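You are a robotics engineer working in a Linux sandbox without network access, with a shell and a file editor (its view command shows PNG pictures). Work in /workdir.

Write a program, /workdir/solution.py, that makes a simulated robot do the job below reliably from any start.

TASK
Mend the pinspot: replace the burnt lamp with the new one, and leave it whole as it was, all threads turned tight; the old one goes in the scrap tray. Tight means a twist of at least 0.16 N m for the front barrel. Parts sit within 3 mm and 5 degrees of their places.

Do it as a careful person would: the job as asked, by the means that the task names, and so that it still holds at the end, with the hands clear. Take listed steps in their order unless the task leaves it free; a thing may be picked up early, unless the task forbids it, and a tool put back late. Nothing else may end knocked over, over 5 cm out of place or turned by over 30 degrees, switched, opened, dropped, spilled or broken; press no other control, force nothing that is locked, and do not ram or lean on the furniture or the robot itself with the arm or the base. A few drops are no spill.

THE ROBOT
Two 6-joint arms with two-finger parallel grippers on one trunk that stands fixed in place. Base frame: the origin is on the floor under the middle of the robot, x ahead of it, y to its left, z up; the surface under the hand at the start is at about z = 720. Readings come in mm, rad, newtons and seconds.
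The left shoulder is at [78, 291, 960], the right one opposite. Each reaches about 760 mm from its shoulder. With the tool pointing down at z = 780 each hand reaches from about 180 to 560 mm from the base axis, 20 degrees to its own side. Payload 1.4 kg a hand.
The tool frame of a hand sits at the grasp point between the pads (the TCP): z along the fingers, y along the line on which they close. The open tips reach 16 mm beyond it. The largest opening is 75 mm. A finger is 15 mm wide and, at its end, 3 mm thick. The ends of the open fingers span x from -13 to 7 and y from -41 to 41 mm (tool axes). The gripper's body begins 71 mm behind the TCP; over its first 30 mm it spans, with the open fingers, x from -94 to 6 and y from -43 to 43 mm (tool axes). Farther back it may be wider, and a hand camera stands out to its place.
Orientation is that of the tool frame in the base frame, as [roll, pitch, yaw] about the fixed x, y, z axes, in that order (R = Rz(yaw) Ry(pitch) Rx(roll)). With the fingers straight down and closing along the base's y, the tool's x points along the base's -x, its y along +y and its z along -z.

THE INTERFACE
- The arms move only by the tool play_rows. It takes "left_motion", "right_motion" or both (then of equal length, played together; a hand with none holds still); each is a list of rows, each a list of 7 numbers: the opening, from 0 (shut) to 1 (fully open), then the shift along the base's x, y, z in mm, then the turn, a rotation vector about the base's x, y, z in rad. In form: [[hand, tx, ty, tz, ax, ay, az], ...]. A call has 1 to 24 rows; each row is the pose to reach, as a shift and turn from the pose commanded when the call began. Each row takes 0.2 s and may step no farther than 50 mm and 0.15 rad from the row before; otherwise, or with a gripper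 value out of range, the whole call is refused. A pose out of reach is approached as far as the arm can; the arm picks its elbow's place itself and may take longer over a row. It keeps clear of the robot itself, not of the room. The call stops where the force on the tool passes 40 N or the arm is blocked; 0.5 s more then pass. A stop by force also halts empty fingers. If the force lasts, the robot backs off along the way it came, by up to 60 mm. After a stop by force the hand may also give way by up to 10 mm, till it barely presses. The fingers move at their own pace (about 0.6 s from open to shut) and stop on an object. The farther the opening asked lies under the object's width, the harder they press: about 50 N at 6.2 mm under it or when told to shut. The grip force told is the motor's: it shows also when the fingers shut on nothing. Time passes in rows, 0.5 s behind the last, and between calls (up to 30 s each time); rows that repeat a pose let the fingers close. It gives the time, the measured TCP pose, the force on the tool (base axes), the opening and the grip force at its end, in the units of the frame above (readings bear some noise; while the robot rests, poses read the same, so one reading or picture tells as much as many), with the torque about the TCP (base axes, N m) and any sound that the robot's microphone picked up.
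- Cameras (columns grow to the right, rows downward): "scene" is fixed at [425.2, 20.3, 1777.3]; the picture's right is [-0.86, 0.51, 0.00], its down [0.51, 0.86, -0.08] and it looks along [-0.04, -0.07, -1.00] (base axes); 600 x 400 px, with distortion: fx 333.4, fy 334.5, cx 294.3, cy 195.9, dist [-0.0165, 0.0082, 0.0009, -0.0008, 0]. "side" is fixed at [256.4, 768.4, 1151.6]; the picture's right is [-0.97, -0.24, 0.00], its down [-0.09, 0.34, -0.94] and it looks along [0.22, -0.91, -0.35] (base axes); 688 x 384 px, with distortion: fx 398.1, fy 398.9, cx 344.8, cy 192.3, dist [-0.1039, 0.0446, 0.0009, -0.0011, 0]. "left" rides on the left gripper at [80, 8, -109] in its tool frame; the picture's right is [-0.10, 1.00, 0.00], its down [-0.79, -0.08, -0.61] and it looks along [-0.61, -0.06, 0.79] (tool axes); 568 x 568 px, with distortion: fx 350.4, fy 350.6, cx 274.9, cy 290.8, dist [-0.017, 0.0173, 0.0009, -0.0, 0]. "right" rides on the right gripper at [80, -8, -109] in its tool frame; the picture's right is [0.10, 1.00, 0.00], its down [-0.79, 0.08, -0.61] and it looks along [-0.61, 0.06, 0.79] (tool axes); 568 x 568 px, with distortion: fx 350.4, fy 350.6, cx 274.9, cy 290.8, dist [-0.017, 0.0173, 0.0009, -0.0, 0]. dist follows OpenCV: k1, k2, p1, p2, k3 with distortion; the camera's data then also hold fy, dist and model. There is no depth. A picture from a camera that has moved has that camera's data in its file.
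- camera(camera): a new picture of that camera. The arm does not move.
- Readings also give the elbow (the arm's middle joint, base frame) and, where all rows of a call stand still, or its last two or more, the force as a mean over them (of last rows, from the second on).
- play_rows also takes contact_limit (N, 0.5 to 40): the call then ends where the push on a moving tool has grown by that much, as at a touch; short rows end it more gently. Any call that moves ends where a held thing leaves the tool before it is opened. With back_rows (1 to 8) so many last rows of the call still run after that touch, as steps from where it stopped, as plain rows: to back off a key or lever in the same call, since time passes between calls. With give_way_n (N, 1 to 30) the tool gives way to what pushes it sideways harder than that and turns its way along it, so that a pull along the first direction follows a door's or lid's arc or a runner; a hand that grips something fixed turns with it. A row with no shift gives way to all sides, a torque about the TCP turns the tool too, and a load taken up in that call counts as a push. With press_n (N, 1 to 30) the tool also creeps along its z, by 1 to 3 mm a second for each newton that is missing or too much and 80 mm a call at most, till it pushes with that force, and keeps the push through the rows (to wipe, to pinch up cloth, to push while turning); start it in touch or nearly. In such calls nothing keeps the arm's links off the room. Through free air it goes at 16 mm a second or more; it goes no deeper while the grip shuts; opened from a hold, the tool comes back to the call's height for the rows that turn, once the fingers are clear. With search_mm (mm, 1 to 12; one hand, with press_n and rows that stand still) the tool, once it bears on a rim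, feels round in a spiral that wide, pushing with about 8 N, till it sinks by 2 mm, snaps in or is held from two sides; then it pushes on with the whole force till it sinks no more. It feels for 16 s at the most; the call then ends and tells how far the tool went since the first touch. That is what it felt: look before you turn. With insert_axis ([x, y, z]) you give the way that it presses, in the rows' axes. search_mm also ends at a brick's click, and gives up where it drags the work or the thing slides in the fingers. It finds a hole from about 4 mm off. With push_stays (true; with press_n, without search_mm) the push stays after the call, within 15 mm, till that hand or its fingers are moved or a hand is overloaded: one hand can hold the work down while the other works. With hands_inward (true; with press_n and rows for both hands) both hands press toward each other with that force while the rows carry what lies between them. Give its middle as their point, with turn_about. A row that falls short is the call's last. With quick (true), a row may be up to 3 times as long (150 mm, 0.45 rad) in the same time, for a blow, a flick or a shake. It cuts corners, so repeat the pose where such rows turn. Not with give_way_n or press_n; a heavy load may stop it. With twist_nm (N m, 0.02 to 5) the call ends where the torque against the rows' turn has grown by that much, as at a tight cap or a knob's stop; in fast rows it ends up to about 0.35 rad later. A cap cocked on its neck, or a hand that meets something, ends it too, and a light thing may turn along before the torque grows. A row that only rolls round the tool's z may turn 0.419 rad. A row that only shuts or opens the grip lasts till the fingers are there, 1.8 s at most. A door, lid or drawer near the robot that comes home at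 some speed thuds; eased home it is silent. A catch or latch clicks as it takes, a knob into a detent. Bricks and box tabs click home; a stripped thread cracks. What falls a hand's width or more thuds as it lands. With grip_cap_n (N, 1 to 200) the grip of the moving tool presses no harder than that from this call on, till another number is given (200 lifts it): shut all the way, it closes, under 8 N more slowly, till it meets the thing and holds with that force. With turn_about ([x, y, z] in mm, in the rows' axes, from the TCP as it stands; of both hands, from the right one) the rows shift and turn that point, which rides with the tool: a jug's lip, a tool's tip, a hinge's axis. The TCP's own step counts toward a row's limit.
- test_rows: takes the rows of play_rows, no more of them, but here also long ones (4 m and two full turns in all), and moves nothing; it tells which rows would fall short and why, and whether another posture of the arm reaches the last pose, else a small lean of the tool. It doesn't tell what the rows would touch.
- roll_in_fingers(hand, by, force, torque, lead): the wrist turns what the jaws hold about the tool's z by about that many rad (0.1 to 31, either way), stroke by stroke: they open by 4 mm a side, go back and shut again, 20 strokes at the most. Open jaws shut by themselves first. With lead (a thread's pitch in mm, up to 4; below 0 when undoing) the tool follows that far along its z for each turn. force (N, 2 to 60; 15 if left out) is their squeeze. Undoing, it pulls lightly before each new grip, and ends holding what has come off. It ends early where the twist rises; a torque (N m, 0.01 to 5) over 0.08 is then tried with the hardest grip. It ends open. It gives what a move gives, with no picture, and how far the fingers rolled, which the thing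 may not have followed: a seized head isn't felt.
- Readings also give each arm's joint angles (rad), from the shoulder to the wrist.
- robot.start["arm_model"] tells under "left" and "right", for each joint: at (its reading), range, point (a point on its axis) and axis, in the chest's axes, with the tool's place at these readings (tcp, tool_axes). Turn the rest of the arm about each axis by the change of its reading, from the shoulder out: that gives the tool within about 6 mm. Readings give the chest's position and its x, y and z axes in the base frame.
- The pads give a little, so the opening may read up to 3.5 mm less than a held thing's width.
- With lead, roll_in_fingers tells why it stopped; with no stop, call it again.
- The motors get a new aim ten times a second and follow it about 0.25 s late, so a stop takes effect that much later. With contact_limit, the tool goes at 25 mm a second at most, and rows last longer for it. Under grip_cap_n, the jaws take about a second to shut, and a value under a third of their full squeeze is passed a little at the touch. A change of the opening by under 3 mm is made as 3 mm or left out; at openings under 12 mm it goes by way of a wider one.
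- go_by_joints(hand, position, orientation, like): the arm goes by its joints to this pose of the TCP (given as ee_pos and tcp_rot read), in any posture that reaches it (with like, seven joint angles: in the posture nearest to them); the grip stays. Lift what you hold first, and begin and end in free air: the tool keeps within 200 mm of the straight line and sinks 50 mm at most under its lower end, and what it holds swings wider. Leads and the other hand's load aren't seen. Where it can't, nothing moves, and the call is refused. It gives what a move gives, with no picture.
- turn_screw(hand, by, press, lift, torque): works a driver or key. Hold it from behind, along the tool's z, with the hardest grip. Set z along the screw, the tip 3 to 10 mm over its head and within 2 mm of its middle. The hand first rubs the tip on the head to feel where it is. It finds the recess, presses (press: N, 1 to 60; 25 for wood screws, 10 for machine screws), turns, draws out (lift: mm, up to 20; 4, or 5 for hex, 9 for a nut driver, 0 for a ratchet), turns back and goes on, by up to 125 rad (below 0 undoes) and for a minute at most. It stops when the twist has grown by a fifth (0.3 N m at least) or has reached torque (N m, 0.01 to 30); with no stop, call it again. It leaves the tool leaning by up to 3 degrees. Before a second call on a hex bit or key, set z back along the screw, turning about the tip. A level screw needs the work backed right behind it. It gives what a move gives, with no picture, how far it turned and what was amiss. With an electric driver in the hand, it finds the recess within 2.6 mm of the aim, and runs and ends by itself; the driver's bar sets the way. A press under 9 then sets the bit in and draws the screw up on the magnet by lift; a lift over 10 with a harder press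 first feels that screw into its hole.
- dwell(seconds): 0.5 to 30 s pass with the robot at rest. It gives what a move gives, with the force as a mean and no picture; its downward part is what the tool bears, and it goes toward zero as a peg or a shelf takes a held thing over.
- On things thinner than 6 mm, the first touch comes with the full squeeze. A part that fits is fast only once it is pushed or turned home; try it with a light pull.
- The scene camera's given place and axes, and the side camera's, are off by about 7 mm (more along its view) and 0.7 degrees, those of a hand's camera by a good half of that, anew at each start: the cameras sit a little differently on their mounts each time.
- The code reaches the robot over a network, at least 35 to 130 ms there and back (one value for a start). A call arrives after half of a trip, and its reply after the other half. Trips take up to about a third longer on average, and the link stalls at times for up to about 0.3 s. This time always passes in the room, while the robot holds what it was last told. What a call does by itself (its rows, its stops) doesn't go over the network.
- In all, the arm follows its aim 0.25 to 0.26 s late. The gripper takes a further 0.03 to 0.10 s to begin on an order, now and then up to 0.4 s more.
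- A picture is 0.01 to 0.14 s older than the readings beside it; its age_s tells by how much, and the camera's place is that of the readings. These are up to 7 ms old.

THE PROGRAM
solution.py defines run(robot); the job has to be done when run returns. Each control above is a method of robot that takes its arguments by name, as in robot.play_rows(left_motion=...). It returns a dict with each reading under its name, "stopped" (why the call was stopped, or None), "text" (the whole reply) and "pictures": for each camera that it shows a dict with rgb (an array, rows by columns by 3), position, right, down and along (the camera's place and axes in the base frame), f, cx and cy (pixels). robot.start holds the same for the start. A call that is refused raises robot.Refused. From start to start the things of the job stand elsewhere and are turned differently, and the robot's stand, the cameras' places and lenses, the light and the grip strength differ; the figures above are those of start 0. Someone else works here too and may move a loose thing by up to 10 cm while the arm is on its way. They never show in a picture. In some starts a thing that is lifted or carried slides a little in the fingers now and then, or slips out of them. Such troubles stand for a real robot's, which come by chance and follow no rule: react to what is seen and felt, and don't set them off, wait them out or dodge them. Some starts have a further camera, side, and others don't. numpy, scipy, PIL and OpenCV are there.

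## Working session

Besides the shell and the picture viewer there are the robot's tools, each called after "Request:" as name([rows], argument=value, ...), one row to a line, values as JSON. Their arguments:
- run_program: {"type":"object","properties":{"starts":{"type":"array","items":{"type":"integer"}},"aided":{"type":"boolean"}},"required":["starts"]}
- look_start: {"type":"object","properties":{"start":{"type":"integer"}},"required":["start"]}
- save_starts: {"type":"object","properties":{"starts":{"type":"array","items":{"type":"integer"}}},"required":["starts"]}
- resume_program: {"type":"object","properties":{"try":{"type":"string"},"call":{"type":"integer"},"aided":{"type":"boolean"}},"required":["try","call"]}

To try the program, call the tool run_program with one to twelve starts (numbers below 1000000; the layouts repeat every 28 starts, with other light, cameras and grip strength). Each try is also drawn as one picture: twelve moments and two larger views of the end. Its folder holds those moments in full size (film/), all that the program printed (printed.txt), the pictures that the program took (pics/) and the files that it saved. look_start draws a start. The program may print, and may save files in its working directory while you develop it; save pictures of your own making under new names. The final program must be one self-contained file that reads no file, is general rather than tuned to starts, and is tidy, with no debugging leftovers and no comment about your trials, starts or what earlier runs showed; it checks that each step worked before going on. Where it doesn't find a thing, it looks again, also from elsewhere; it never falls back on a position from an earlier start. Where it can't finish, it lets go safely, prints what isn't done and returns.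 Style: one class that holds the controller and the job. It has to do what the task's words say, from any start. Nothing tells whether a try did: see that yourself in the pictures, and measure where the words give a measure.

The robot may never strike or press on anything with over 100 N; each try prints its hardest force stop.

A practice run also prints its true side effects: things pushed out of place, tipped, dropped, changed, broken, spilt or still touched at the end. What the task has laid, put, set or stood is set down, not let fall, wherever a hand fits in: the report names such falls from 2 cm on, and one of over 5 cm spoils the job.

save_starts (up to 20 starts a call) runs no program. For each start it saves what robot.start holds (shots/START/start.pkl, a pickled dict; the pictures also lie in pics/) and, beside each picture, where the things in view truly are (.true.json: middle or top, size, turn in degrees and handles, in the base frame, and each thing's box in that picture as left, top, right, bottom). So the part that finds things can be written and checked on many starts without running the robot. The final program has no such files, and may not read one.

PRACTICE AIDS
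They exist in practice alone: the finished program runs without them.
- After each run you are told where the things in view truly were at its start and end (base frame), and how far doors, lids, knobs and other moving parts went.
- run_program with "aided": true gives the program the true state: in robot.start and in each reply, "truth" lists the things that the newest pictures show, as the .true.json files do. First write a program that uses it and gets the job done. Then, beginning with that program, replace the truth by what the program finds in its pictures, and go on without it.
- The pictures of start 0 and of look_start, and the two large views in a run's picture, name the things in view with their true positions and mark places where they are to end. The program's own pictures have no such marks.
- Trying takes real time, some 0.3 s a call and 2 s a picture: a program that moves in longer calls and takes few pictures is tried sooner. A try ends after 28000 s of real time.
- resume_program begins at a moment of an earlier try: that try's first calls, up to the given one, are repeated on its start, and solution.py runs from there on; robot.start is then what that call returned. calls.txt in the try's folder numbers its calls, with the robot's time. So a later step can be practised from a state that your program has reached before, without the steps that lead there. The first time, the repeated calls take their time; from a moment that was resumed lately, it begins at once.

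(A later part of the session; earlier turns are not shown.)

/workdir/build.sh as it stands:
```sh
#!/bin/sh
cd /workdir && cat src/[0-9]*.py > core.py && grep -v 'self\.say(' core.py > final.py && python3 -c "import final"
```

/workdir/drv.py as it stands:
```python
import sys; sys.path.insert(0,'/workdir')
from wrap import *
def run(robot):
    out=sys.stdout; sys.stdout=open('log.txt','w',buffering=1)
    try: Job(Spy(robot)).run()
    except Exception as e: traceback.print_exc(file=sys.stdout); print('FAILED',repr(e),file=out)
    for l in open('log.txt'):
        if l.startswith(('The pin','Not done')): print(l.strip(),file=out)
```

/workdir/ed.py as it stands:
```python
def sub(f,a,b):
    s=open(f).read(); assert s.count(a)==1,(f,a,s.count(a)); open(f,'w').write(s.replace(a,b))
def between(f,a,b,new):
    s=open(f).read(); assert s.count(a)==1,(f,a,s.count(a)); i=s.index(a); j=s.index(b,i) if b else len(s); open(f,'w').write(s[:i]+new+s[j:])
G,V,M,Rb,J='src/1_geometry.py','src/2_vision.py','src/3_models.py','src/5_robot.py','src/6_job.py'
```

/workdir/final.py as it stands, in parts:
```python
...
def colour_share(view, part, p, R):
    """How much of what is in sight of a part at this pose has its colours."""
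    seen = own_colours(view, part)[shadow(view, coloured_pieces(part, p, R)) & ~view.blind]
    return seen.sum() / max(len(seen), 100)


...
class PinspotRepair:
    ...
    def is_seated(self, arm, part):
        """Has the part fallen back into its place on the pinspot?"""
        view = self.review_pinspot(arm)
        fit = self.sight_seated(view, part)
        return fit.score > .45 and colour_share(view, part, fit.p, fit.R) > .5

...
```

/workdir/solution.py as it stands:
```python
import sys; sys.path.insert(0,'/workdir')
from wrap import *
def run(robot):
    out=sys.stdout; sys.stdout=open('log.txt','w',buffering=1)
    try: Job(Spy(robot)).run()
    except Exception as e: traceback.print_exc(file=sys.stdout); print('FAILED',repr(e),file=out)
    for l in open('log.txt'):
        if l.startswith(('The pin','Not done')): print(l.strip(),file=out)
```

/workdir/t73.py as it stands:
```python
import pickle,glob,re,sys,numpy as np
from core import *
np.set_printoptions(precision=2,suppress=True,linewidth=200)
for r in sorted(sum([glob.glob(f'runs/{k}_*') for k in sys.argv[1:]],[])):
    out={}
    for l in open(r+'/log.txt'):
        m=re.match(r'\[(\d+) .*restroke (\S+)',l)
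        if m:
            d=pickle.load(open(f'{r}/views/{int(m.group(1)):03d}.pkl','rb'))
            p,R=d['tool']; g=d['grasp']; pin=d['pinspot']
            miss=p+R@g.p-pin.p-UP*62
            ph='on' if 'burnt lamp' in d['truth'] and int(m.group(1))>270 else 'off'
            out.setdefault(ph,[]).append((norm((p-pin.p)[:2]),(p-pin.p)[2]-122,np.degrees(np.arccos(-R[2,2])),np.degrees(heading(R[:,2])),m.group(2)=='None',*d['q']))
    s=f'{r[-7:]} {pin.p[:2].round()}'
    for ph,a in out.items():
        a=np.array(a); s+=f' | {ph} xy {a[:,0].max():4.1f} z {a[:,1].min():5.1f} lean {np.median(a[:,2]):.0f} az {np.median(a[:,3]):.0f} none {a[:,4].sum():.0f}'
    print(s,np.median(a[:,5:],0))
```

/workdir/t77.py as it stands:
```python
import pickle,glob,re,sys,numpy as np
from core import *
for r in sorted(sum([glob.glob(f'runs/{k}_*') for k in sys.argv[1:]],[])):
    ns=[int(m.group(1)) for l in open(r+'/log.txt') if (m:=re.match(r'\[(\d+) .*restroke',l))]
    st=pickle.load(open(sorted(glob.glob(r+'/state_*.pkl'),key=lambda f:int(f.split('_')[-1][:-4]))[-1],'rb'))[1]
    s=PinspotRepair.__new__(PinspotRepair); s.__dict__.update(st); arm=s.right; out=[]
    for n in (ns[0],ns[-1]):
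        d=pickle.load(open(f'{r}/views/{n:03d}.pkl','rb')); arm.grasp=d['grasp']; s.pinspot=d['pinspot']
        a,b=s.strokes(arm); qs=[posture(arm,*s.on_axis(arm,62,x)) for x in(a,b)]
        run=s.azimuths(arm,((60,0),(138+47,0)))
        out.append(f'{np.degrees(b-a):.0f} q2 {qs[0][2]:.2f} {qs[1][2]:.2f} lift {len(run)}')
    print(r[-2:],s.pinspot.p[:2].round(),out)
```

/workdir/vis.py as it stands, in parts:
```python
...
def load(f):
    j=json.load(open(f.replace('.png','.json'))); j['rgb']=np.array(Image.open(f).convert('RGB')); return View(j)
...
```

```bash
cd /workdir; grep -n -B1 -A8 "^def leeway" src/1_geometry.py; python3 t77.py 072 075 | cut -c1-150; python3 t73.py 072 075 | cut -c1-130
```

```text
100-
101:def leeway(arm, q):
102-    """How far a posture keeps from the joints' limits, from a straight elbow, and from a wrist bent hard at long reach."""
103-    return np.r_[q - arm.limits[:, 0], arm.limits[:, 1] - q, q[2] - .42, 1.1 + .35 * q[2] - q[3]]
104-
105-
106-def posture(arm, p, R, q=None, margin=.04):
107-    """The joint readings at which the tool truly has this pose, or None if it is out of reach."""
108-    if any(norm(p - place) < 30 and norm(turn_of(R @ axes.T)) < .3 for place, axes in arm.shunned):
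109-        return None
00 [431. -28.] ['130 q2 1.22 1.20 lift 15', '130 q2 1.24 1.22 lift 16']
80 [396.  79.] ['120 q2 1.02 1.03 lift 13', '130 q2 1.01 1.01 lift 13']
89 [506.  28.] ['80 q2 0.87 1.14 lift 13', '80 q2 0.88 1.15 lift 13']
91 [522.  26.] ['90 q2 0.86 0.89 lift 9', '95 q2 0.90 0.85 lift 11']
92 [440.  30.] ['110 q2 0.99 0.98 lift 11', '115 q2 0.97 1.00 lift 12']
93 [357.  24.] ['130 q2 1.45 1.43 lift 19', '130 q2 1.48 1.46 lift 20']
94 [407.  24.] ['130 q2 1.18 1.17 lift 11', '130 q2 1.24 1.23 lift 15']
95 [493. -71.] ['125 q2 1.07 1.02 lift 13', '130 q2 1.05 1.05 lift 15']
96 [494.  19.] ['100 q2 0.91 0.90 lift 11', '110 q2 0.88 0.87 lift 13']
97 [500. -72.] ['130 q2 1.13 1.12 lift 13', '130 q2 1.15 1.15 lift 13']
98 [406.  39.] ['130 q2 1.26 1.25 lift 15', '130 q2 1.27 1.26 lift 16']
99 [496.  24.] ['105 q2 0.91 0.83 lift 11', '110 q2 0.86 0.88 lift 13']
34 [438.  26.] ['120 q2 1.02 1.00 lift 11', '130 q2 1.01 0.99 lift 13']
35 [ 493. -128.] ['130 q2 1.17 1.17 lift 11', '130 q2 1.18 1.18 lift 11']
25 [508.  30.] ['80 q2 0.88 1.16 lift 13', '80 q2 0.88 1.16 lift 13']
36 [497.  24.] ['110 q2 0.84 0.85 lift 11', '110 q2 0.89 0.90 lift 13']
26 [437.  24.] ['120 q2 1.02 1.01 lift 12', '125 q2 0.99 1.02 lift 13']
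27 [ 496. -126.] ['130 q2 1.17 1.17 lift 11', '130 q2 1.20 1.20 lift 13']
28 [496.  22.] ['100 q2 0.91 0.90 lift 11', '110 q2 0.86 0.85 lift 13']
29 [507.  28.] ['95 q2 0.86 0.92 lift 13', '95 q2 0.84 0.90 lift 12']
30 [437.  23.] ['120 q2 1.03 1.01 lift 12', '130 q2 1.01 0.99 lift 13']
31 [ 498. -123.] ['130 q2 1.16 1.16 lift 11', '130 q2 1.18 1.18 lift 12']
32 [496.  22.] ['105 q2 0.92 0.84 lift 11', '110 q2 0.89 0.90 lift 13']
33 [508.  31.] ['100 q2 0.90 0.86 lift 11', '100 q2 0.90 0.86 lift 11']
tart100 [431. -28.] | off xy  1.9 z  -4.3 lean 25 az -28 none 0 | on xy  3.1 z  -2.8 lean 25 az 100 none 0 [ 0.57  0.81  1.22  0.9
start80 [396.  79.] | off xy  3.0 z  -3.4 lean 25 az -11 none 0 | on xy  3.1 z  -1.9 lean 25 az 107 none 0 [ 0.78  0.9   1.06  0.9
start89 [506.  28.] | off xy  3.9 z  -1.6 lean 39 az -13 none 0 | on xy  6.8 z  -6.7 lean 39 az 66 none 0 [ 0.53  0.92  1.16  0.57
start91 [522.  26.] | off xy  3.4 z  -1.6 lean 33 az -10 none 0 | on xy  4.2 z  -3.8 lean 32 az 80 none 0 [ 0.56  1.02  0.89  0.85
start92 [440.  30.] | off xy  2.2 z  -1.6 lean 25 az -14 none 0 | on xy  3.9 z  -6.5 lean 25 az 95 none 0 [ 0.65  0.94  1.01  0.95
start93 [357.  24.] | off xy  5.2 z  -0.4 lean 25 az -17 none 0 | on xy  4.4 z  -2.7 lean 25 az 111 none 0 [ 0.74  0.68  1.47  0.8
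start94 [407.  24.] | off xy  4.0 z  -2.4 lean 25 az -21 none 0 | on xy  6.0 z  -8.3 lean 25 az 107 none 0 [ 0.69  0.82  1.23  0.9
start95 [493. -71.] | off xy  2.3 z  -2.7 lean 25 az -31 none 0 | on xy  2.9 z  -4.9 lean 25 az 91 none 0 [ 0.43  0.91  1.07  0.98
start96 [494.  19.] | off xy  2.8 z  -0.5 lean 32 az -13 none 0 | on xy  4.1 z  -1.8 lean 32 az 85 none 0 [ 0.55  0.98  0.94  0.82
start97 [500. -72.] | off xy  3.2 z  -4.6 lean 25 az -38 none 0 | on xy  3.1 z  -5.0 lean 25 az 91 none 0 [ 0.4   0.86  1.15  0.91
start98 [406.  39.] | off xy  2.6 z  -4.1 lean 25 az -20 none 0 | on xy  1.9 z  -3.6 lean 25 az 108 none 0 [ 0.7   0.79  1.26  0.9
start99 [496.  24.] | off xy  2.9 z  -4.8 lean 32 az -12 none 0 | on xy  3.4 z  -2.4 lean 32 az 91 none 0 [ 0.56  1.03  0.86  0.88
rt10134 [438.  26.] | off xy  2.0 z  -1.5 lean 25 az -19 none 0 | on xy  2.8 z  -1.2 lean 25 az 100 none 0 [ 0.64  0.91  1.04  0.9
rt11135 [ 493. -128.] | off xy  3.0 z  -5.3 lean 25 az -43 none 0 | on xy  4.1 z  -1.7 lean 25 az 86 none 0 [ 0.33  0.85  1.17  0.
art1125 [508.  30.] | off xy  2.4 z  -3.8 lean 39 az -13 none 0 | on xy  6.9 z  -1.9 lean 39 az 66 none 0 [ 0.53  0.91  1.16  0.57
rt12136 [497.  24.] | off xy  2.1 z  -3.3 lean 32 az -18 none 0 | on xy  4.0 z  -5.0 lean 32 az 91 none 0 [ 0.54  0.99  0.93  0.87
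art2126 [437.  24.] | off xy  4.6 z  -0.6 lean 25 az -18 none 0 | on xy  4.6 z  -1.5 lean 25 az 100 none 0 [ 0.64  0.93  1.    0.9
art3127 [ 496. -126.] | off xy  2.7 z  -3.0 lean 25 az -43 none 0 | on xy  3.5 z  -1.9 lean 25 az 86 none 0 [ 0.33  0.82  1.22  0.
art4128 [496.  22.] | off xy  3.0 z  -1.5 lean 32 az -13 none 0 | on xy  4.1 z  -0.1 lean 32 az 86 none 0 [ 0.56  0.98  0.92  0.85
art5129 [507.  28.] | off xy  3.0 z  -1.9 lean 39 az -13 none 0 | on xy  5.5 z  -1.1 lean 39 az 81 none 0 [ 0.52  1.04  0.89  0.83
art6130 [437.  23.] | off xy  2.0 z  -4.8 lean 25 az -19 none 0 | on xy  3.1 z  -3.8 lean 25 az 100 none 0 [ 0.64  0.91  1.05  0.9
art7131 [ 498. -123.] | off xy  2.2 z  -3.8 lean 25 az -43 none 0 | on xy  3.8 z  -1.4 lean 26 az 86 none 0 [ 0.32  0.85  1.17  0.
art8132 [496.  22.] | off xy  3.7 z  -5.3 lean 33 az -13 none 0 | on xy  5.1 z  -4.7 lean 31 az 91 none 0 [ 0.54  1.    0.92  0.88
art9133 [508.  31.] | off xy  1.6 z  -3.1 lean 39 az -13 none 0 | on xy  4.2 z  -2.6 lean 39 az 86 none 0 [ 0.5   1.05  0.87  0.89
```

```bash
cd /workdir; python3 - <<'E'
from ed import *
sub(J,"return fit.score > .45 and colour_share(view, part, fit.p, fit.R) > .5","return fit.score > (.45 if colour_share(view, part, fit.p, fit.R) > .5 else .6)")
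E
./build.sh; diff final.py fallback_072.py; cp drv.py solution.py
```

```text
1078c1078
<         return fit.score > (.45 if colour_share(view, part, fit.p, fit.R) > .5 else .6)
---
>         return fit.score > .45 and colour_share(view, part, fit.p, fit.R) > .5
```

Request:
run_program(starts=[125,126,127,128,129,130,131,132,133,134,135,137], aided=true)

```text
start 125: the program ran to its end; ended at 936 s after 454 calls; force stops 0; side effects: none; picture: runs/076_start125/film.png
truly, at the start (base frame, mm): amber filter lens middle [505.0, -70.0, 848.0], turned -90.0 degrees; new lamp middle [377.0, 82.0, 734.0], turned -5.0 degrees; front barrel middle [505.0, -70.0, 826.0], turned -90.0 degrees; scrap tray top [450.0, -357.0, 724.0], turned -88.0 degrees; pinspot body middle [505.0, -70.0, 758.0], turned -90.0 degrees; scrap tray middle [450.0, -357.0, 736.0], turned -88.0 degrees
truly, at the end (base frame, mm): lens tube middle [505.0, -69.0, 817.0], turned -83.0 degrees; amber filter lens middle [505.0, -69.0, 848.0], turned -83.0 degrees; new lamp middle [505.0, -70.0, 804.0], turned 137.0 degrees; front barrel middle [505.0, -70.0, 826.0], turned -73.0 degrees; burnt lamp middle [450.0, -357.0, 738.0], turned -175.0 degrees; scrap tray top [450.0, -357.0, 724.0], turned -88.0 degrees; scrap tray middle [450.0, -357.0, 736.0], turned -88.0 degrees
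The pinspot is mended.

start 126: the program ran to its end; ended at 879 s after 445 calls; force stops 0; side effects: none; picture: runs/076_start126/film.png
truly, at the start (base frame, mm): amber filter lens middle [405.0, 30.0, 848.0], turned -90.0 degrees; new lamp middle [407.0, 350.0, 733.0], turned 129.0 degrees; front barrel middle [405.0, 30.0, 826.0], turned -90.0 degrees; scrap tray top [347.0, -256.0, 724.0], turned -100.0 degrees; lamp block middle [330.0, 243.0, 729.0], turned -114.0 degrees; pinspot body middle [405.0, 30.0, 758.0], turned -90.0 degrees; scrap tray middle [347.0, -256.0, 736.0], turned -100.0 degrees; pinspot leaflet middle [683.0, -55.0, 853.0], turned -95.0 degrees
truly, at the end (base frame, mm): lens tube middle [406.0, 29.0, 817.0], turned -90.0 degrees; amber filter lens middle [405.0, 29.0, 848.0], turned -89.0 degrees; new lamp middle [405.0, 30.0, 804.0], turned 142.0 degrees; front barrel middle [405.0, 30.0, 826.0], turned -78.0 degrees; burnt lamp middle [338.0, -258.0, 738.0], turned -113.0 degrees; scrap tray top [347.0, -256.0, 724.0], turned -100.0 degrees; lamp block middle [330.0, 243.0, 729.0], turned -114.0 degrees; scrap tray middle [347.0, -256.0, 736.0], turned -100.0 degrees
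The pinspot is mended.

start 127: the program ran to its end; ended at 974 s after 475 calls; force stops 0; side effects: none; picture: runs/076_start127/film.png
truly, at the start (base frame, mm): amber filter lens middle [505.0, 30.0, 848.0], turned -90.0 degrees; new lamp middle [525.0, 167.0, 734.0], turned 132.0 degrees; front barrel middle [505.0, 30.0, 826.0], turned -90.0 degrees; scrap tray top [471.0, -205.0, 724.0], turned -105.0 degrees; pinspot body middle [505.0, 30.0, 758.0], turned -90.0 degrees; scrap tray middle [471.0, -205.0, 736.0], turned -105.0 degrees
truly, at the end (base frame, mm): lens tube middle [505.0, 30.0, 817.0], turned -95.0 degrees; amber filter lens middle [505.0, 30.0, 848.0], turned -95.0 degrees; new lamp middle [505.0, 30.0, 804.0], turned -95.0 degrees; front barrel middle [505.0, 30.0, 826.0], turned -139.0 degrees; burnt lamp middle [471.0, -229.0, 738.0], turned -35.0 degrees; scrap tray top [471.0, -205.0, 724.0], turned -105.0 degrees; scrap tray middle [471.0, -205.0, 736.0], turned -105.0 degrees
The pinspot is mended.

start 128: the program ran to its end; ended at 948 s after 458 calls; force stops 0; side effects: none; picture: runs/076_start128/film.png
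truly, at the start (base frame, mm): amber filter lens middle [455.0, -20.0, 848.0], turned -90.0 degrees; new lamp middle [509.0, 201.0, 734.0], turned 162.0 degrees; front barrel middle [455.0, -20.0, 826.0], turned -90.0 degrees; scrap tray top [500.0, -230.0, 724.0], turned -123.0 degrees; pinspot body middle [455.0, -20.0, 758.0], turned -90.0 degrees; lamp block middle [422.0, 317.0, 729.0], turned -90.0 degrees; scrap tray middle [500.0, -230.0, 736.0], turned -123.0 degrees
truly, at the end (base frame, mm): lens tube middle [454.0, -20.0, 817.0], turned -95.0 degrees; amber filter lens middle [454.0, -20.0, 848.0], turned -96.0 degrees; new lamp middle [455.0, -20.0, 804.0], turned 164.0 degrees; front barrel middle [455.0, -20.0, 826.0], turned -84.0 degrees; burnt lamp middle [506.0, -239.0, 737.0], turned -14.0 degrees; scrap tray top [500.0, -230.0, 724.0], turned -123.0 degrees; lamp block middle [422.0, 317.0, 729.0], turned -90.0 degrees; scrap tray middle [500.0, -230.0, 736.0], turned -123.0 degrees
The pinspot is mended.

start 129: the program ran to its end; ended at 1006 s after 481 calls; force stops 0; side effects: none; picture: runs/076_start129/film.png
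truly, at the start (base frame, mm): amber filter lens middle [505.0, 30.0, 848.0], turned -90.0 degrees; new lamp middle [584.0, 153.0, 734.0], turned -142.0 degrees; front barrel middle [505.0, 30.0, 826.0], turned -90.0 degrees; scrap tray top [506.0, -167.0, 724.0], turned -105.0 degrees; pinspot body middle [505.0, 30.0, 758.0], turned -90.0 degrees; scrap tray middle [506.0, -167.0, 736.0], turned -105.0 degrees; lamp block middle [513.0, 337.0, 729.0], turned -72.0 degrees
truly, at the end (base frame, mm): lens tube middle [506.0, 30.0, 817.0], turned -90.0 degrees; amber filter lens middle [505.0, 30.0, 848.0], turned -89.0 degrees; new lamp middle [505.0, 30.0, 804.0], turned 157.0 degrees; front barrel middle [505.0, 30.0, 826.0], turned -130.0 degrees; burnt lamp middle [511.0, -176.0, 738.0], turned -10.0 degrees; scrap tray top [505.0, -167.0, 724.0], turned -105.0 degrees; lamp block middle [513.0, 337.0, 729.0], turned -72.0 degrees; scrap tray middle [505.0, -167.0, 736.0], turned -105.0 degrees
The pinspot is mended.

start 130: the program ran to its end; ended at 944 s after 453 calls; force stops 0; side effects: none; picture: runs/076_start130/film.png
truly, at the start (base frame, mm): amber filter lens middle [505.0, 30.0, 848.0], turned -90.0 degrees; new lamp middle [458.0, 191.0, 734.0], turned -177.0 degrees; front barrel middle [505.0, 30.0, 826.0], turned -90.0 degrees; scrap tray top [481.0, -217.0, 724.0], turned -99.0 degrees; pinspot body middle [505.0, 30.0, 758.0], turned -90.0 degrees; scrap tray middle [481.0, -217.0, 736.0], turned -99.0 degrees; lamp block middle [582.0, 352.0, 729.0], turned -119.0 degrees
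truly, at the end (base frame, mm): amber filter lens middle [505.0, 30.0, 848.0], turned -90.0 degrees; new lamp middle [505.0, 30.0, 804.0], turned 118.0 degrees; front barrel middle [505.0, 30.0, 826.0], turned -85.0 degrees; burnt lamp middle [480.0, -227.0, 738.0], turned -40.0 degrees; scrap tray top [481.0, -217.0, 724.0], turned -99.0 degrees; scrap tray middle [481.0, -217.0, 736.0], turned -99.0 degrees; lamp block middle [582.0, 352.0, 729.0], turned -119.0 degrees
The pinspot is mended.

start 131: the program ran to its end; ended at 1078 s after 497 calls; force stops 0; side effects: none; picture: runs/076_start131/film.png
truly, at the start (base frame, mm): amber filter lens middle [505.0, -120.0, 848.0], turned -90.0 degrees; new lamp middle [439.0, 115.0, 734.0], turned -162.0 degrees; front barrel middle [505.0, -120.0, 826.0], turned -90.0 degrees; scrap tray top [448.0, -441.0, 724.0], turned -113.0 degrees; pinspot body middle [505.0, -120.0, 758.0], turned -90.0 degrees; scrap tray middle [448.0, -441.0, 736.0], turned -113.0 degrees
truly, at the end (base frame, mm): lens tube middle [581.0, -209.0, 743.0], turned 149.0 degrees; amber filter lens middle [366.0, -187.0, 730.0], turned -83.0 degrees; new lamp middle [505.0, -120.0, 804.0], turned 92.0 degrees; front barrel middle [467.0, -276.0, 766.0], turned -93.0 degrees; burnt lamp middle [455.0, -430.0, 738.0], turned 144.0 degrees; scrap tray top [447.0, -441.0, 724.0], turned -114.0 degrees; scrap tray middle [447.0, -441.0, 736.0], turned -114.0 degrees; pinspot body middle [505.0, -120.0, 758.0], turned -90.0 degrees
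Not done: putting tube and lens back, screwing the front barrel on tight.

start 132: the program ran to its end; ended at 987 s after 474 calls; force stops 0; side effects: none; picture: runs/076_start132/film.png
truly, at the start (base frame, mm): amber filter lens middle [455.0, 80.0, 848.0], turned -90.0 degrees; new lamp middle [492.0, 310.0, 733.0], turned 117.0 degrees; front barrel middle [455.0, 80.0, 826.0], turned -90.0 degrees; scrap tray top [397.0, -220.0, 724.0], turned -98.0 degrees; pinspot body middle [455.0, 80.0, 758.0], turned -90.0 degrees; scrap tray middle [397.0, -220.0, 736.0], turned -98.0 degrees; lamp block middle [490.0, 412.0, 729.0], turned -87.0 degrees; pinspot leaflet middle [673.0, 157.0, 853.0], turned -95.0 degrees
truly, at the end (base frame, mm): lens tube middle [454.0, 81.0, 817.0], turned -90.0 degrees; amber filter lens middle [454.0, 81.0, 848.0], turned -91.0 degrees; new lamp middle [455.0, 80.0, 804.0], turned 141.0 degrees; front barrel middle [455.0, 80.0, 826.0], turned -136.0 degrees; burnt lamp middle [395.0, -230.0, 738.0], turned -48.0 degrees; scrap tray top [397.0, -220.0, 724.0], turned -98.0 degrees; scrap tray middle [397.0, -220.0, 736.0], turned -98.0 degrees; lamp block middle [490.0, 412.0, 729.0], turned -87.0 degrees; pinspot body middle [455.0, 80.0, 758.0], turned -90.0 degrees
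The pinspot is mended.

start 133: the program ran to its end; ended at 1388 s after 578 calls; force stops 0; side effects: none; picture: runs/076_start133/film.png
truly, at the start (base frame, mm): amber filter lens middle [505.0, 30.0, 848.0], turned -90.0 degrees; new lamp middle [406.0, 195.0, 734.0], turned -162.0 degrees; front barrel middle [505.0, 30.0, 826.0], turned -90.0 degrees; scrap tray top [467.0, -158.0, 724.0], turned -114.0 degrees; scrap tray middle [467.0, -158.0, 736.0], turned -114.0 degrees; pinspot body middle [505.0, 30.0, 758.0], turned -90.0 degrees
truly, at the end (base frame, mm): lens tube middle [1108.0, -290.0, 743.0], turned 3.0 degrees; amber filter lens middle [471.0, -347.0, 730.0], turned -142.0 degrees; new lamp middle [505.0, 30.0, 804.0], turned -169.0 degrees; front barrel middle [372.0, -35.0, 766.0], turned -127.0 degrees; burnt lamp middle [460.0, -147.0, 738.0], turned -177.0 degrees; scrap tray top [467.0, -158.0, 724.0], turned -114.0 degrees; scrap tray middle [467.0, -158.0, 736.0], turned -114.0 degrees
Not done: putting tube and lens back, screwing the front barrel on tight.

start 134: the program ran to its end; ended at 942 s after 451 calls; force stops 0; side effects: none; picture: runs/076_start134/film.png
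truly, at the start (base frame, mm): amber filter lens middle [455.0, 30.0, 848.0], turned -90.0 degrees; new lamp middle [303.0, 311.0, 734.0], turned -118.0 degrees; front barrel middle [455.0, 30.0, 826.0], turned -90.0 degrees; scrap tray top [517.0, -248.0, 724.0], turned -85.0 degrees; lamp block middle [404.0, 207.0, 729.0], turned -101.0 degrees; pinspot body middle [455.0, 30.0, 758.0], turned -90.0 degrees; scrap tray middle [517.0, -248.0, 736.0], turned -85.0 degrees
truly, at the end (base frame, mm): lens tube middle [455.0, 30.0, 817.0], turned -87.0 degrees; amber filter lens middle [456.0, 30.0, 848.0], turned -87.0 degrees; new lamp middle [455.0, 30.0, 804.0], turned 159.0 degrees; front barrel middle [455.0, 30.0, 826.0], turned -85.0 degrees; burnt lamp middle [517.0, -241.0, 737.0], turned 165.0 degrees; scrap tray top [517.0, -248.0, 724.0], turned -85.0 degrees; lamp block middle [404.0, 207.0, 729.0], turned -101.0 degrees; scrap tray middle [517.0, -248.0, 736.0], turned -85.0 degrees
The pinspot is mended.

start 135: the program ran to its end; ended at 919 s after 443 calls; force stops 0; side effects: none; picture: runs/076_start135/film.png
truly, at the start (base frame, mm): amber filter lens middle [505.0, 30.0, 848.0], turned -90.0 degrees; new lamp middle [363.0, 112.0, 734.0], turned 174.0 degrees; front barrel middle [505.0, 30.0, 826.0], turned -90.0 degrees; scrap tray top [459.0, -229.0, 724.0], turned -129.0 degrees; pinspot body middle [505.0, 30.0, 758.0], turned -90.0 degrees; lamp block middle [478.0, 349.0, 729.0], turned -78.0 degrees; scrap tray middle [459.0, -229.0, 736.0], turned -129.0 degrees
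truly, at the end (base frame, mm): lens tube middle [505.0, 30.0, 817.0], turned -96.0 degrees; amber filter lens middle [505.0, 30.0, 848.0], turned -96.0 degrees; new lamp middle [505.0, 30.0, 804.0], turned 175.0 degrees; front barrel middle [505.0, 30.0, 826.0], turned -130.0 degrees; burnt lamp middle [461.0, -216.0, 738.0], turned 168.0 degrees; scrap tray top [461.0, -228.0, 724.0], turned -129.0 degrees; lamp block middle [478.0, 349.0, 729.0], turned -78.0 degrees; scrap tray middle [461.0, -228.0, 736.0], turned -129.0 degrees
The pinspot is mended.

start 137: the program ran to its end; ended at 1554 s after 725 calls; force stops 0; side effects: none; picture: runs/076_start137/film.png
truly, at the start (base frame, mm): amber filter lens middle [405.0, 130.0, 848.0], turned -90.0 degrees; new lamp middle [508.0, 222.0, 733.0], turned 129.0 degrees; front barrel middle [405.0, 130.0, 826.0], turned -90.0 degrees; scrap tray top [307.0, -166.0, 724.0], turned -77.0 degrees; pinspot body middle [405.0, 130.0, 758.0], turned -90.0 degrees; scrap tray middle [307.0, -166.0, 736.0], turned -77.0 degrees; lamp block middle [412.0, 415.0, 729.0], turned -87.0 degrees
truly, at the end (base frame, mm): lens tube middle [404.0, 131.0, 817.0], turned -98.0 degrees; amber filter lens middle [404.0, 131.0, 848.0], turned -107.0 degrees; new lamp middle [405.0, 130.0, 804.0], turned 162.0 degrees; front barrel middle [405.0, 130.0, 826.0], turned -145.0 degrees; burnt lamp middle [306.0, -177.0, 738.0], turned -70.0 degrees; scrap tray top [307.0, -166.0, 724.0], turned -77.0 degrees; lamp block middle [412.0, 415.0, 729.0], turned -87.0 degrees; scrap tray middle [307.0, -166.0, 736.0], turned -77.0 degrees; pinspot body middle [405.0, 130.0, 758.0], turned -90.0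 degrees
The pinspot is mended.
```

```bash
cd /workdir; for s in 131 133 137; do echo "=== $s"; grep -E "Setback|TRUTH|thud|SLID|state|  lens " runs/076_start$s/log.txt | tail -n +4 | uniq -c -f3 | cut -c8-175 | head -34; done
```

```text
=== 131
 [160 t330 c24] state ['burnt lamp', 'tube with the lens'] held [None, 'front barrel'] scrapped False tight False
 [168 t346 c26] state ['burnt lamp', 'tube with the lens'] held [None, None] scrapped False tight False
 [178 t364 c26] state ['burnt lamp'] held [None, 'tube with the lens'] scrapped False tight False
 [186 t382 c28] state ['burnt lamp'] held [None, None] scrapped False tight False
 [210 t439 c29]   grasp 0.96 [28.9  0.6 33.3] [-40.9  -0.8 -40.2] SLID
 [210 t439 c29] state [] held [None, 'burnt lamp'] scrapped False tight False
 [227 t480 c33] state [] held [None, None] scrapped True tight False
 [236 t501 c33] state [] held ['new lamp', None] scrapped True tight False
 [300 t611 c38] state ['new lamp'] held [None, None] scrapped True tight False
 [320 t656 c39] state ['new lamp'] held [None, 'tube with the lens'] scrapped True tight False
 [322 t662 c40]   lens 0.28 tube 0.54 25
 Setback: the lens tube slipped out from under the lens.
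 [329 t676 c43] state ['new lamp'] held [None, 'filter lens'] scrapped True tight False
 [337 t692 c45] state ['new lamp'] held [None, None] scrapped True tight False
 Setback: the lens tube is not where it was.
 [350 t723 c52] state ['new lamp'] held [None, None] scrapped True tight False
 Setback: the lens tube is not where it was.
 [363 t752 c60] state ['new lamp'] held [None, None] scrapped True tight False
 Setback: the lens tube is not where it was.
 [388 t817 c76] state ['new lamp'] held [None, None] scrapped True tight False
 Setback: the lens tube is not where it was.
 Setback: the lens tube is nowhere in sight.
 [447 t968 c116] state ['new lamp'] held [None, None] scrapped True tight False
 Setback: the lens tube is not where it was.
 [460 t998 c124] state ['new lamp'] held [None, None] scrapped True tight False
 Setback: the lens tube is not where it was.
 [473 t1028 c132] state ['new lamp'] held [None, None] scrapped True tight False
 Setback: the lens tube is not where it was.
 [486 t1058 c139] state ['new lamp'] held [None, None] scrapped True tight False
 Setback: the lens tube is not where it was.
=== 133
 [172 t357 c27] state ['burnt lamp', 'tube with the lens'] held [None, 'front barrel'] scrapped False tight False
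 [180 t374 c28] state ['burnt lamp', 'tube with the lens'] held [None, None] scrapped False tight False
 [191 t394 c30] state ['burnt lamp'] held [None, 'tube with the lens'] scrapped False tight False
 [200 t416 c31] state ['burnt lamp'] held [None, None] scrapped False tight False
 [223 t473 c32] state [] held [None, 'burnt lamp'] scrapped False tight False
 [237 t508 c35] state [] held [None, None] scrapped True tight False
 [247 t531 c36] state [] held ['new lamp', None] scrapped True tight False
 [269 t572 c38] state ['new lamp'] held [None, None] scrapped True tight False
 [287 t613 c39] state ['new lamp'] held [None, 'tube with the lens'] scrapped True tight False
 [290 t623 c41]   lens 0.98 tube 0.03 2
 Setback: the lens tube slipped out from under the lens.
 Setback: the lens tube is nowhere in sight.
=== 137
 [164 t333 c25] state ['burnt lamp', 'tube with the lens'] held [None, 'front barrel'] scrapped False tight False
 [172 t349 c26] state ['burnt lamp', 'tube with the lens'] held [None, None] scrapped False tight False
 [184 t371 c27] state ['burnt lamp'] held [None, 'tube with the lens'] scrapped False tight False
      185 heard thud
 [187 t379 c28]   lens 0.96 tube 0.01 1
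 Setback: the lens tube slipped out from under the lens.
 Setback: the lens tube is nowhere in sight.
 [323 t736 c103] state ['burnt lamp'] held [None, 'filter lens'] scrapped False tight False
 [327 t750 c104]   grasp 0.66 [ 7.8  0.  23.5] [-25.    0.6 -51.6] SLID
 [333 t760 c104] state ['burnt lamp'] held [None, None] scrapped False tight False
 [357 t820 c106] state [] held [None, 'burnt lamp'] scrapped False tight False
 [371 t854 c109] state [] held [None, None] scrapped True tight False
 [380 t875 c110] state [] held ['new lamp', None] scrapped True tight False
 [389 t896 c111] state [] held [None, None] scrapped True tight False
 [396 t909 c111] state [] held ['new lamp', None] scrapped True tight False
 [418 t950 c114] state ['new lamp'] held [None, None] scrapped True tight False
 [436 t988 c115] state ['new lamp'] held ['lens tube', None] scrapped True tight False
 [445 t1010 c118] state ['new lamp'] held [None, None] scrapped True tight False
 [452 t1026 c118] state ['new lamp'] held ['lens tube', None] scrapped True tight False
 [460 t1042 c124] state ['new lamp'] held [None, None] scrapped True tight False
 [469 t1060 c124] state ['new lamp'] held ['lens tube', None] scrapped True tight False
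 [472 t1070 c125]   grasp 0.77 [24.8 -0.4 33.1] [-39.9   0.5 -41.1] SLID
 [478 t1080 c126] state ['new lamp'] held [None, None] scrapped True tight False
 [487 t1096 c126] state ['new lamp'] held ['lens tube', None] scrapped True tight False
 [507 t1131 c128] state ['new lamp', 'lens tube'] held [None, None] scrapped True tight False
 Setback: the fingers did not close on the filter lens.
 [533 t1184 c131] state ['new lamp', 'lens tube'] held [None, 'filter lens'] scrapped True tight False
 [550 t1215 c133] state ['new lamp', 'lens tube', 'filter lens'] held [None, None] scrapped True tight False
 [557 t1231 c133] state ['new lamp', 'lens tube', 'filter lens'] held [None, 'front barrel'] scrapped True tight False
 [559 t1238 c135]   grasp 0.8 [48.9  0.2 72.2] [-28.1   0.1 -49.9] SLID
 Setback: the tube with the lens is not where it was.
 [579 t1276 c139] state ['new lamp', 'lens tube', 'filter lens'] held [None, None] scrapped True tight False
 [589 t1294 c140] state ['new lamp', 'lens tube', 'filter lens'] held [None, 'front barrel'] scrapped True tight False
 [618 t1347 c142] state ['new lamp', 'lens tube', 'filter lens', 'front barrel'] held [None, None] scrapped True tight False
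```

```bash
cd /workdir; sed -n '/^\[320 /,/^\[375 /p' runs/076_start131/log.txt | cut -c1-190; echo; sed -n '/^\[287 /,/^\[300 /p' runs/076_start133/log.txt | cut -c1-190; cat > t79.py <<'E'
import pickle,sys,glob,numpy as np
from core import *
r,a,b=sys.argv[1],int(sys.argv[2]),int(sys.argv[3])
for f in sorted(glob.glob(f'runs/{r}/views/*.pkl')):
    n=int(f[-7:-4])
    if a<=n<=b:
        d=pickle.load(open(f,'rb')); print(n,d['arm'],d['tool'][0].round(),[(k[:10],t['centre'],t['tilt']) for k,t in d['truth'].items() if k in sys.argv[4:]])
E
python3 t79.py 076_start131 315 345 'lens tube' 'amber filter lens'; python3 t79.py 076_start133 283 296 'lens tube' 'amber filter lens'
```

```text
[320 t656 c39] state ['new lamp'] held [None, 'tube with the lens'] scrapped True tight False
[322 t662 c40]   lens 0.28 tube 0.54 25
[322 t662 c40] 
Setback: the lens tube slipped out from under the lens.
[325 t667 c41]   fell back? 0.31 50 -1.9 0.79
[327 t670 c42]   loose lens tube (array([ 576. , -213.8,  738. ]), array([0.5, 0.9, 0. ]), 0.81, np.float64(1.5))
[329 t676 c43]   loose lens tube (array([ 575.2, -214.4,  739.8]), array([ 0.5,  0.8, -0. ]), 0.72, np.float64(1.48))
[329 t676 c43] state ['new lamp'] held [None, 'filter lens'] scrapped True tight False
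[331 t682 c44]   grasp 0.71 [-0.8  0.1  8.2] [-23.1   2.9 -52.3] 
[333 t687 c44]   at spot [ 0.9 -0.2 -2.7]
[337 t692 c45]   loose filter lens (array([ 358.3, -190.6,  729.5]), array([0., 0., 1.]), 0.73, np.float64(1.71))
[337 t692 c45] state ['new lamp'] held [None, None] scrapped True tight False
[339 t698 c46]   loose lens tube None
[339 t698 c46] 
Setback: the lens tube is not where it was.
[342 t706 c47]   fell back? 0.31 49 -0.6 1.0
[344 t709 c48]   loose lens tube None
[346 t714 c49]   loose lens tube None
[348 t718 c51]   loose lens tube (array([ 574. , -213.5,  740.4]), array([ 0.5,  0.9, -0. ]), 0.65, np.float64(1.28))
[350 t723 c52]   loose lens tube (array([ 574.5, -212.5,  741. ]), array([-0.5, -0.8,  0. ]), 0.65, np.float64(1.25))
[350 t723 c52] state ['new lamp'] held [None, None] scrapped True tight False
[352 t728 c54]   loose lens tube None
[352 t728 c54] 
Setback: the lens tube is not where it was.
[355 t736 c54]   fell back? 0.26 41 -0.7 1.0
[357 t739 c56]   loose lens tube None
[359 t743 c57]   loose lens tube None
[361 t748 c59]   loose lens tube (array([ 573.9, -212.7,  739.9]), array([ 0.5,  0.9, -0. ]), 0.68, np.float64(1.3))
[363 t752 c59]   loose lens tube (array([ 574.3, -211.8,  740.6]), array([ 0.5,  0.8, -0. ]), 0.65, np.float64(1.25))
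[363 t752 c60] state ['new lamp'] held [None, None] scrapped True tight False
[365 t758 c62]   loose lens tube None
[365 t758 c62] 
Setback: the lens tube is not where it was.
[368 t765 c62]   fell back? 0.27 43 -0.0 1.0
[370 t769 c63]   loose lens tube (array([616.7, -43. , 742.4]), array([-0.3,  1. ,  0. ]), 0.48, np.float64(0.97))
[372 t774 c65]   loose lens tube None
[374 t780 c67]   loose lens tube None
[376 t788 c70]   loose lens tube None
[378 t794 c71]   loose lens tube (array([ 230.7, -499.1,  742.7]), array([-0.5,  0.9, -0. ]), 0.47, np.float64(1.0))
[380 t798 c72]   loose lens tube None
[382 t802 c73]   loose lens tube None
[384 t808 c73]   loose lens tube None
[386 t812 c75]   loose lens tube (array([ 574.5, -213.2,  739.8]), array([-0.5, -0.9,  0. ]), 0.73, np.float64(1.39))
[388 t817 c76]   loose lens tube (array([ 574.4, -212.4,  740.5]), array([-0.5, -0.8,  0. ]), 0.68, np.float64(1.27))
[388 t817 c76] state ['new lamp'] held [None, None] scrapped True tight False
[390 t822 c78]   loose lens tube None
[390 t822 c78] 
Setback: the lens tube is not where it was.
[393 t830 c79]   fell back? 0.28 44 -0.9 1.0
[395 t834 c80]   loose lens tube (array([658.2, 495.8, 744.1]), array([-1., -0.,  0.]), 0.51, np.float64(0.98))
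[397 t838 c81]   loose lens tube None
[399 t843 c83]   loose lens tube (array([541.6, -75.7, 738.6]), array([ 0., -0.,  1.]), 0.5, np.float64(1.23))
[401 t848 c85]   loose lens tube None
[403 t854 c86]   loose lens tube None
[405 t866 c94]   loose lens tube None
[407 t870 c95]   loose lens tube None
[409 t876 c96]   loose lens tube None
[411 t881 c97]   loose lens tube None
[411 t881 c97] 
Setback: the lens tube is nowhere in sight.
[415 t891 c98]   fell back? 0.29 47 -0.7 0.67
[417 t896 c99]   loose lens tube None
[419 t900 c100]   loose lens tube (array([593.1, -24. , 742.7]), array([ 0.2, -1. ,  0. ]), 0.55, np.float64(0.99))
[421 t906 c102]   loose lens tube None
[423 t911 c104]   loose lens tube None
[425 t916 c105]   loose lens tube None
[427 t922 c107]   loose lens tube None
[429 t927 c108]   loose lens tube (array([ 565.5, -206. ,  739.9]), array([-0.7, -0.7,  0. ]), 0.6, np.float64(1.28))
[431 t931 c109]   loose lens tube None
[433 t938 c110]   loose lens tube None
[435 t942 c111]   loose lens tube None
[435 t942 c111] 
Setback: the lens tube is nowhere in sight.
[439 t951 c112]   fell back? 0.3 48 -0.2 1.0
[441 t954 c112]   loose lens tube None
[443 t958 c114]   loose lens tube None
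[445 t963 c115]   loose lens tube (array([ 574.1, -212.6,  740.1]), array([-0.5, -0.9, -0. ]), 0.58, np.float64(1.21))
[447 t968 c116]   loose lens tube (array([ 574.6, -212.4,  740.4]), array([-0.5, -0.8,  0. ]), 0.68, np.float64(1.28))
[447 t968 c116] state ['new lamp'] held [None, None] scrapped True tight False
[449 t973 c118]   loose lens tube None
[449 t973 c118] 
Setback: the lens tube is not where it was.
[452 t981 c119]   fell back? 0.3 48 -1.1 1.0
[454 t984 c120]   loose lens tube None
[456 t988 c121]   loose lens tube None
[458 t993 c123]   loose lens tube (array([ 574.2, -212.8,  739.5]), array([ 0.5,  0.9, -0. ]), 0.68, np.float64(1.33))
[460 t998 c123]   loose lens tube (array([ 574.4, -212.2,  740.5]), array([-0.5, -0.8,  0. ]), 0.68, np.float64(1.26))
[460 t998 c124] state ['new lamp'] held [None, None] scrapped True tight False
[462 t1003 c126]   loose lens tube None
[462 t1003 c126] 
Setback: the lens tube is not where it was.
[465 t1011 c126]   fell back? 0.3 48 -1.1 1.0
[467 t1014 c128]   loose lens tube None
[469 t1019 c129]   loose lens tube None
[471 t1023 c131]   loose lens tube (array([ 573.6, -212.8,  740.2]), array([-0.5, -0.9,  0. ]), 0.7, np.float64(1.33))
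[473 t1028 c131]   loose lens tube (array([ 574.6, -212.2,  740.5]), array([-0.5, -0.8,  0. ]), 0.71, np.float64(1.3))
[473 t1028 c132] state ['new lamp'] held [None, None] scrapped True tight False
[475 t1033 c134]   loose lens tube None
[475 t1033 c134] 
Setback: the lens tube is not where it was.
[478 t1041 c134]   fell back? 0.31 49 -0.6 1.0
[480 t1044 c135]   loose lens tube None
[482 t1049 c137]   loose lens tube None
[484 t1053 c138]   loose lens tube (array([ 574.2, -212.8,  739.8]), array([ 0.5,  0.9, -0. ]), 0.69, np.float64(1.33))
[486 t1058 c139]   loose lens tube (array([ 574.3, -212. ,  740.6]), array([ 0.5,  0.8, -0. ]), 0.67, np.float64(1.26))
[486 t1058 c139] state ['new lamp'] held [None, None] scrapped True tight False
[488 t1063 c141]   loose lens tube None
[488 t1063 c141] 
Setback: the lens tube is not where it was.
Not done: putting tube and lens back, screwing the front barrel on tight.

[287 t613 c39] state ['new lamp'] held [None, 'tube with the lens'] scrapped True tight False
[290 t623 c41]   lens 0.98 tube 0.03 2
[290 t623 c42] 
Setback: the lens tube slipped out from under the lens.
[293 t628 c42]   fell back? 0.14 23 -3.0 0.42
[295 t632 c43]   loose lens tube (array([543.3,  62.8, 738.9]), array([-0.8, -0.6,  0.1]), 0.46, np.float64(0.97))
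[297 t641 c48]   loose lens tube None
[299 t645 c49]   loose lens tube None
[301 t650 c51]   loose lens tube None
[303 t655 c52]   loose lens tube None
[306 t664 c53]   loose lens tube None
[308 t670 c54]   loose lens tube (array([ 230. , -411. ,  742.9]), array([ 0.6, -0.8,  0. ]), 0.71, np.float64(1.27))
[310 t676 c55]   loose lens tube None
[312 t680 c56]   loose lens tube None
[314 t685 c56]   loose lens tube None
[314 t685 c56] 
Setback: the lens tube is nowhere in sight.
[318 t693 c57]   fell back? 0.27 43 -1.3 0.84
[320 t697 c58]   loose lens tube None
[322 t701 c59]   loose lens tube None
[324 t706 c60]   loose lens tube None
[326 t710 c61]   loose lens tube (array([533.1,  -5.6, 734.8]), array([ 0.8, -0.7, -0.1]), 0.49, np.float64(1.07))
[328 t717 c64]   loose lens tube None
[330 t726 c69]   loose lens tube None
[332 t733 c72]   loose lens tube None
[334 t739 c73]   loose lens tube None
[336 t745 c74]   loose lens tube None
[338 t750 c75]   loose lens tube None
[338 t750 c75] 
Setback: the lens tube is nowhere in sight.
[343 t763 c76]   fell back? 0.31 49 -1.4 0.4
[345 t767 c77]   loose lens tube (array([542.6,  62.9, 739.9]), array([-0.8, -0.6,  0.1]), 0.56, np.float64(0.98))
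[347 t776 c82]   loose lens tube None
[349 t780 c83]   loose lens tube None
[351 t785 c84]   loose lens tube (array([532. ,  63.6, 743.8]), array([-0., -0.,  1.]), 0.33, np.float64(1.1))
[353 t791 c87]   loose lens tube None
[355 t796 c88]   loose lens tube None
[357 t805 c92]   loose lens tube None
[360 t814 c94]   loose lens tube None
[362 t820 c95]   loose lens tube (array([ 229.3, -412.2,  742.8]), array([ 0.6, -0.8,  0. ]), 0.62, np.float64(1.23))
[364 t825 c95]   loose lens tube None
[366 t829 c96]   loose lens tube None
[368 t834 c97]   loose lens tube None
[368 t834 c97] 
Setback: the lens tube is nowhere in sight.
[372 t843 c97]   fell back? 0.27 43 -1.2 0.84
[374 t846 c98]   loose lens tube None
[376 t851 c100]   loose lens tube None
[378 t855 c101]   loose lens tube None
[380 t860 c102]   loose lens tube (array([533.5,  -6.5, 734.1]), array([ 0.8, -0.7, -0.1]), 0.51, np.float64(1.08))
[382 t866 c105]   loose lens tube None
[384 t876 c109]   loose lens tube None
[386 t883 c112]   loose lens tube None
[388 t888 c113]   loose lens tube None
[390 t894 c114]   loose lens tube None
[392 t899 c115]   loose lens tube None
[392 t899 c115] 
Setback: the lens tube is nowhere in sight.
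[397 t912 c116]   fell back? 0.29 46 -1.0 0.4
[399 t916 c117]   loose lens tube None
[401 t921 c118]   loose lens tube None
[403 t925 c119]   loose lens tube None
[405 t930 c121]   loose lens tube (array([531.8,  62.8, 744.2]), array([-0., -0.,  1.]), 0.35, np.float64(1.16))
[407 t937 c123]   loose lens tube None
[409 t941 c125]   loose lens tube None
[412 t950 c127]   loose lens tube None
[414 t957 c128]   loose lens tube None
[417 t966 c129]   loose lens tube None
[419 t972 c131]   loose lens tube (array([ 230. , -413. ,  742.8]), array([-0.6,  0.8, -0. ]), 0.69, np.float64(1.26))
[421 t977 c131]   loose lens tube None
[423 t982 c132]   loose lens tube None
[425 t987 c133]   loose lens tube None
[425 t987 c133] 
Setback: the lens tube is nowhere in sight.
[429 t995 c133]   fell back? 0.24 39 -1.3 0.83
[431 t999 c135]   loose lens tube None
[433 t1003 c136]   loose lens tube None
[435 t1008 c137]   loose lens tube None
[437 t1012 c138]   loose lens tube (array([533.4,  -6. , 733.8]), array([ 0.8, -0.7, -0.1]), 0.54, np.float64(1.1))
[439 t1019 c141]   loose lens tube None
[441 t1029 c146]   loose lens tube None
[443 t1036 c148]   loose lens tube None
[445 t1041 c150]   loose lens tube None
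[447 t1047 c151]   loose lens tube None
[449 t1052 c152]   loose lens tube None
[449 t1052 c152] 
Setback: the lens tube is nowhere in sight.
[454 t1065 c153]   fell back? 0.27 43 -1.3 0.41
[456 t1069 c154]   loose lens tube None
[458 t1074 c155]   loose lens tube None
[460 t1079 c156]   loose lens tube None
[462 t1084 c158]   loose lens tube (array([529.9,  62.1, 745.7]), array([-0., -0.,  1.]), 0.35, np.float64(1.17))
[464 t1090 c159]   loose lens tube None
[466 t1094 c161]   loose lens tube None
[468 t1102 c163]   loose lens tube None
[470 t1109 c164]   loose lens tube None
[473 t1118 c166]   loose lens tube None
[475 t1124 c166]   loose lens tube (array([ 230.2, -412.8,  742.8]), array([-0.6,  0.8, -0. ]), 0.65, np.float64(1.26))
[477 t1128 c167]   loose lens tube None
[479 t1132 c168]   loose lens tube None
[481 t1138 c169]   loose lens tube None
[481 t1138 c169] 
Setback: the lens tube is nowhere in sight.
[485 t1146 c169]   fell back? 0.26 42 -0.9 0.83
[487 t1150 c170]   loose lens tube None
[489 t1154 c171]   loose lens tube None
[491 t1159 c172]   loose lens tube None
[493 t1163 c174]   loose lens tube (array([534.7,  -5.9, 732.7]), array([ 0.8, -0.6, -0.1]), 0.48, np.float64(1.05))
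[495 t1170 c177]   loose lens tube None
[497 t1181 c182]   loose lens tube None
[499 t1189 c185]   loose lens tube None
[501 t1195 c187]   loose lens tube None
[503 t1201 c188]   loose lens tube None
[505 t1206 c189]   loose lens tube None
[505 t1206 c189] 
Setback: the lens tube is nowhere in sight.
[510 t1219 c189]   fell back? 0.25 40 -0.7 0.4
[512 t1223 c191]   loose lens tube None
[514 t1228 c192]   loose lens tube None
[516 t1232 c193]   loose lens tube None
[518 t1237 c194]   loose lens tube (array([529.6,  61.4, 746.6]), array([-0., -0.,  1.]), 0.34, np.float64(1.19))
[520 t1242 c196]   loose lens tube None
[522 t1247 c197]   loose lens tube None
[524 t1255 c199]   loose lens tube None
[526 t1261 c201]   loose lens tube None
[529 t1271 c202]   loose lens tube None
[531 t1277 c203]   loose lens tube (array([ 229.4, -412.4,  743.2]), array([-0.6,  0.8,  0. ]), 0.67, np.float64(1.25))
[533 t1282 c204]   loose lens tube None
[535 t1286 c205]   loose lens tube None
[537 t1291 c206]   loose lens tube None
[537 t1291 c206] 
Setback: the lens tube is nowhere in sight.
[541 t1300 c206]   fell back? 0.25 40 -1.4 0.85
[543 t1303 c207]   loose lens tube None
[545 t1308 c208]   loose lens tube None
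[547 t1312 c209]   loose lens tube None
[549 t1317 c210]   loose lens tube (array([533.5,  -5.8, 734. ]), array([ 0.8, -0.6, -0. ]), 0.48, np.float64(1.05))
[551 t1323 c213]   loose lens tube None
[553 t1332 c217]   loose lens tube None
[555 t1339 c220]   loose lens tube None
[557 t1344 c221]   loose lens tube None
[559 t1351 c222]   loose lens tube None
[561 t1356 c223]   loose lens tube None
[561 t1356 c223] 
Setback: the lens tube is nowhere in sight.
[570 t1371 c224]   grasp 0.72 [ 1.6  0.2 10.2] [  1.9  -1.  -57.3] 
[572 t1377 c224]   at spot [ 0.1  0.2 -3.3]
[576 t1382 c225]   loose filter lens (array([ 458.3, -354.3,  729.9]), array([ 0., -0.,  1.]), 0.79, np.float64(1.77))
Not done: putting tube and lens back, screwing the front barrel on tight.
322 right [ 501. -123.  899.] [('amber filt', [508.0, -121.0, 904.0], 5), ('lens tube', [581.0, -209.0, 743.0], 90)]
325 right [ 441. -141.  958.] [('amber filt', [448.0, -138.0, 964.0], 5), ('lens tube', [581.0, -209.0, 743.0], 90)]
327 right [ 373. -136.  992.] [('amber filt', [382.0, -133.0, 999.0], 13), ('lens tube', [581.0, -209.0, 743.0], 90)]
329 right [ 553. -209.  871.] [('amber filt', [560.0, -204.0, 877.0], 4), ('lens tube', [581.0, -209.0, 743.0], 90)]
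331 right [ 364. -194.  781.] [('amber filt', [372.0, -191.0, 787.0], 2), ('lens tube', [581.0, -209.0, 743.0], 90)]
337 right [ 348. -199.  793.] [('amber filt', [366.0, -187.0, 730.0], 0), ('lens tube', [581.0, -209.0, 743.0], 90)]
339 right [ 564. -259.  789.] [('amber filt', [366.0, -187.0, 730.0], 0), ('lens tube', [581.0, -209.0, 743.0], 90)]
342 right [ 425. -147.  888.] [('amber filt', [366.0, -187.0, 730.0], 0), ('lens tube', [581.0, -209.0, 743.0], 90)]
344 right [ 303. -151.  950.] [('amber filt', [366.0, -187.0, 730.0], 0), ('lens tube', [581.0, -209.0, 743.0], 90)]
290 right [500.  19. 890.] [('amber filt', [509.0, 23.0, 887.0], 26), ('lens tube', [1108.0, -290.0, 743.0], 90)]
293 right [441.  -7. 948.] [('amber filt', [449.0, -2.0, 946.0], 24), ('lens tube', [1108.0, -290.0, 743.0], 90)]
295 right [ 376. -132.  993.] [('amber filt', [383.0, -123.0, 993.0], 11), ('lens tube', [1108.0, -290.0, 743.0], 90)]
```

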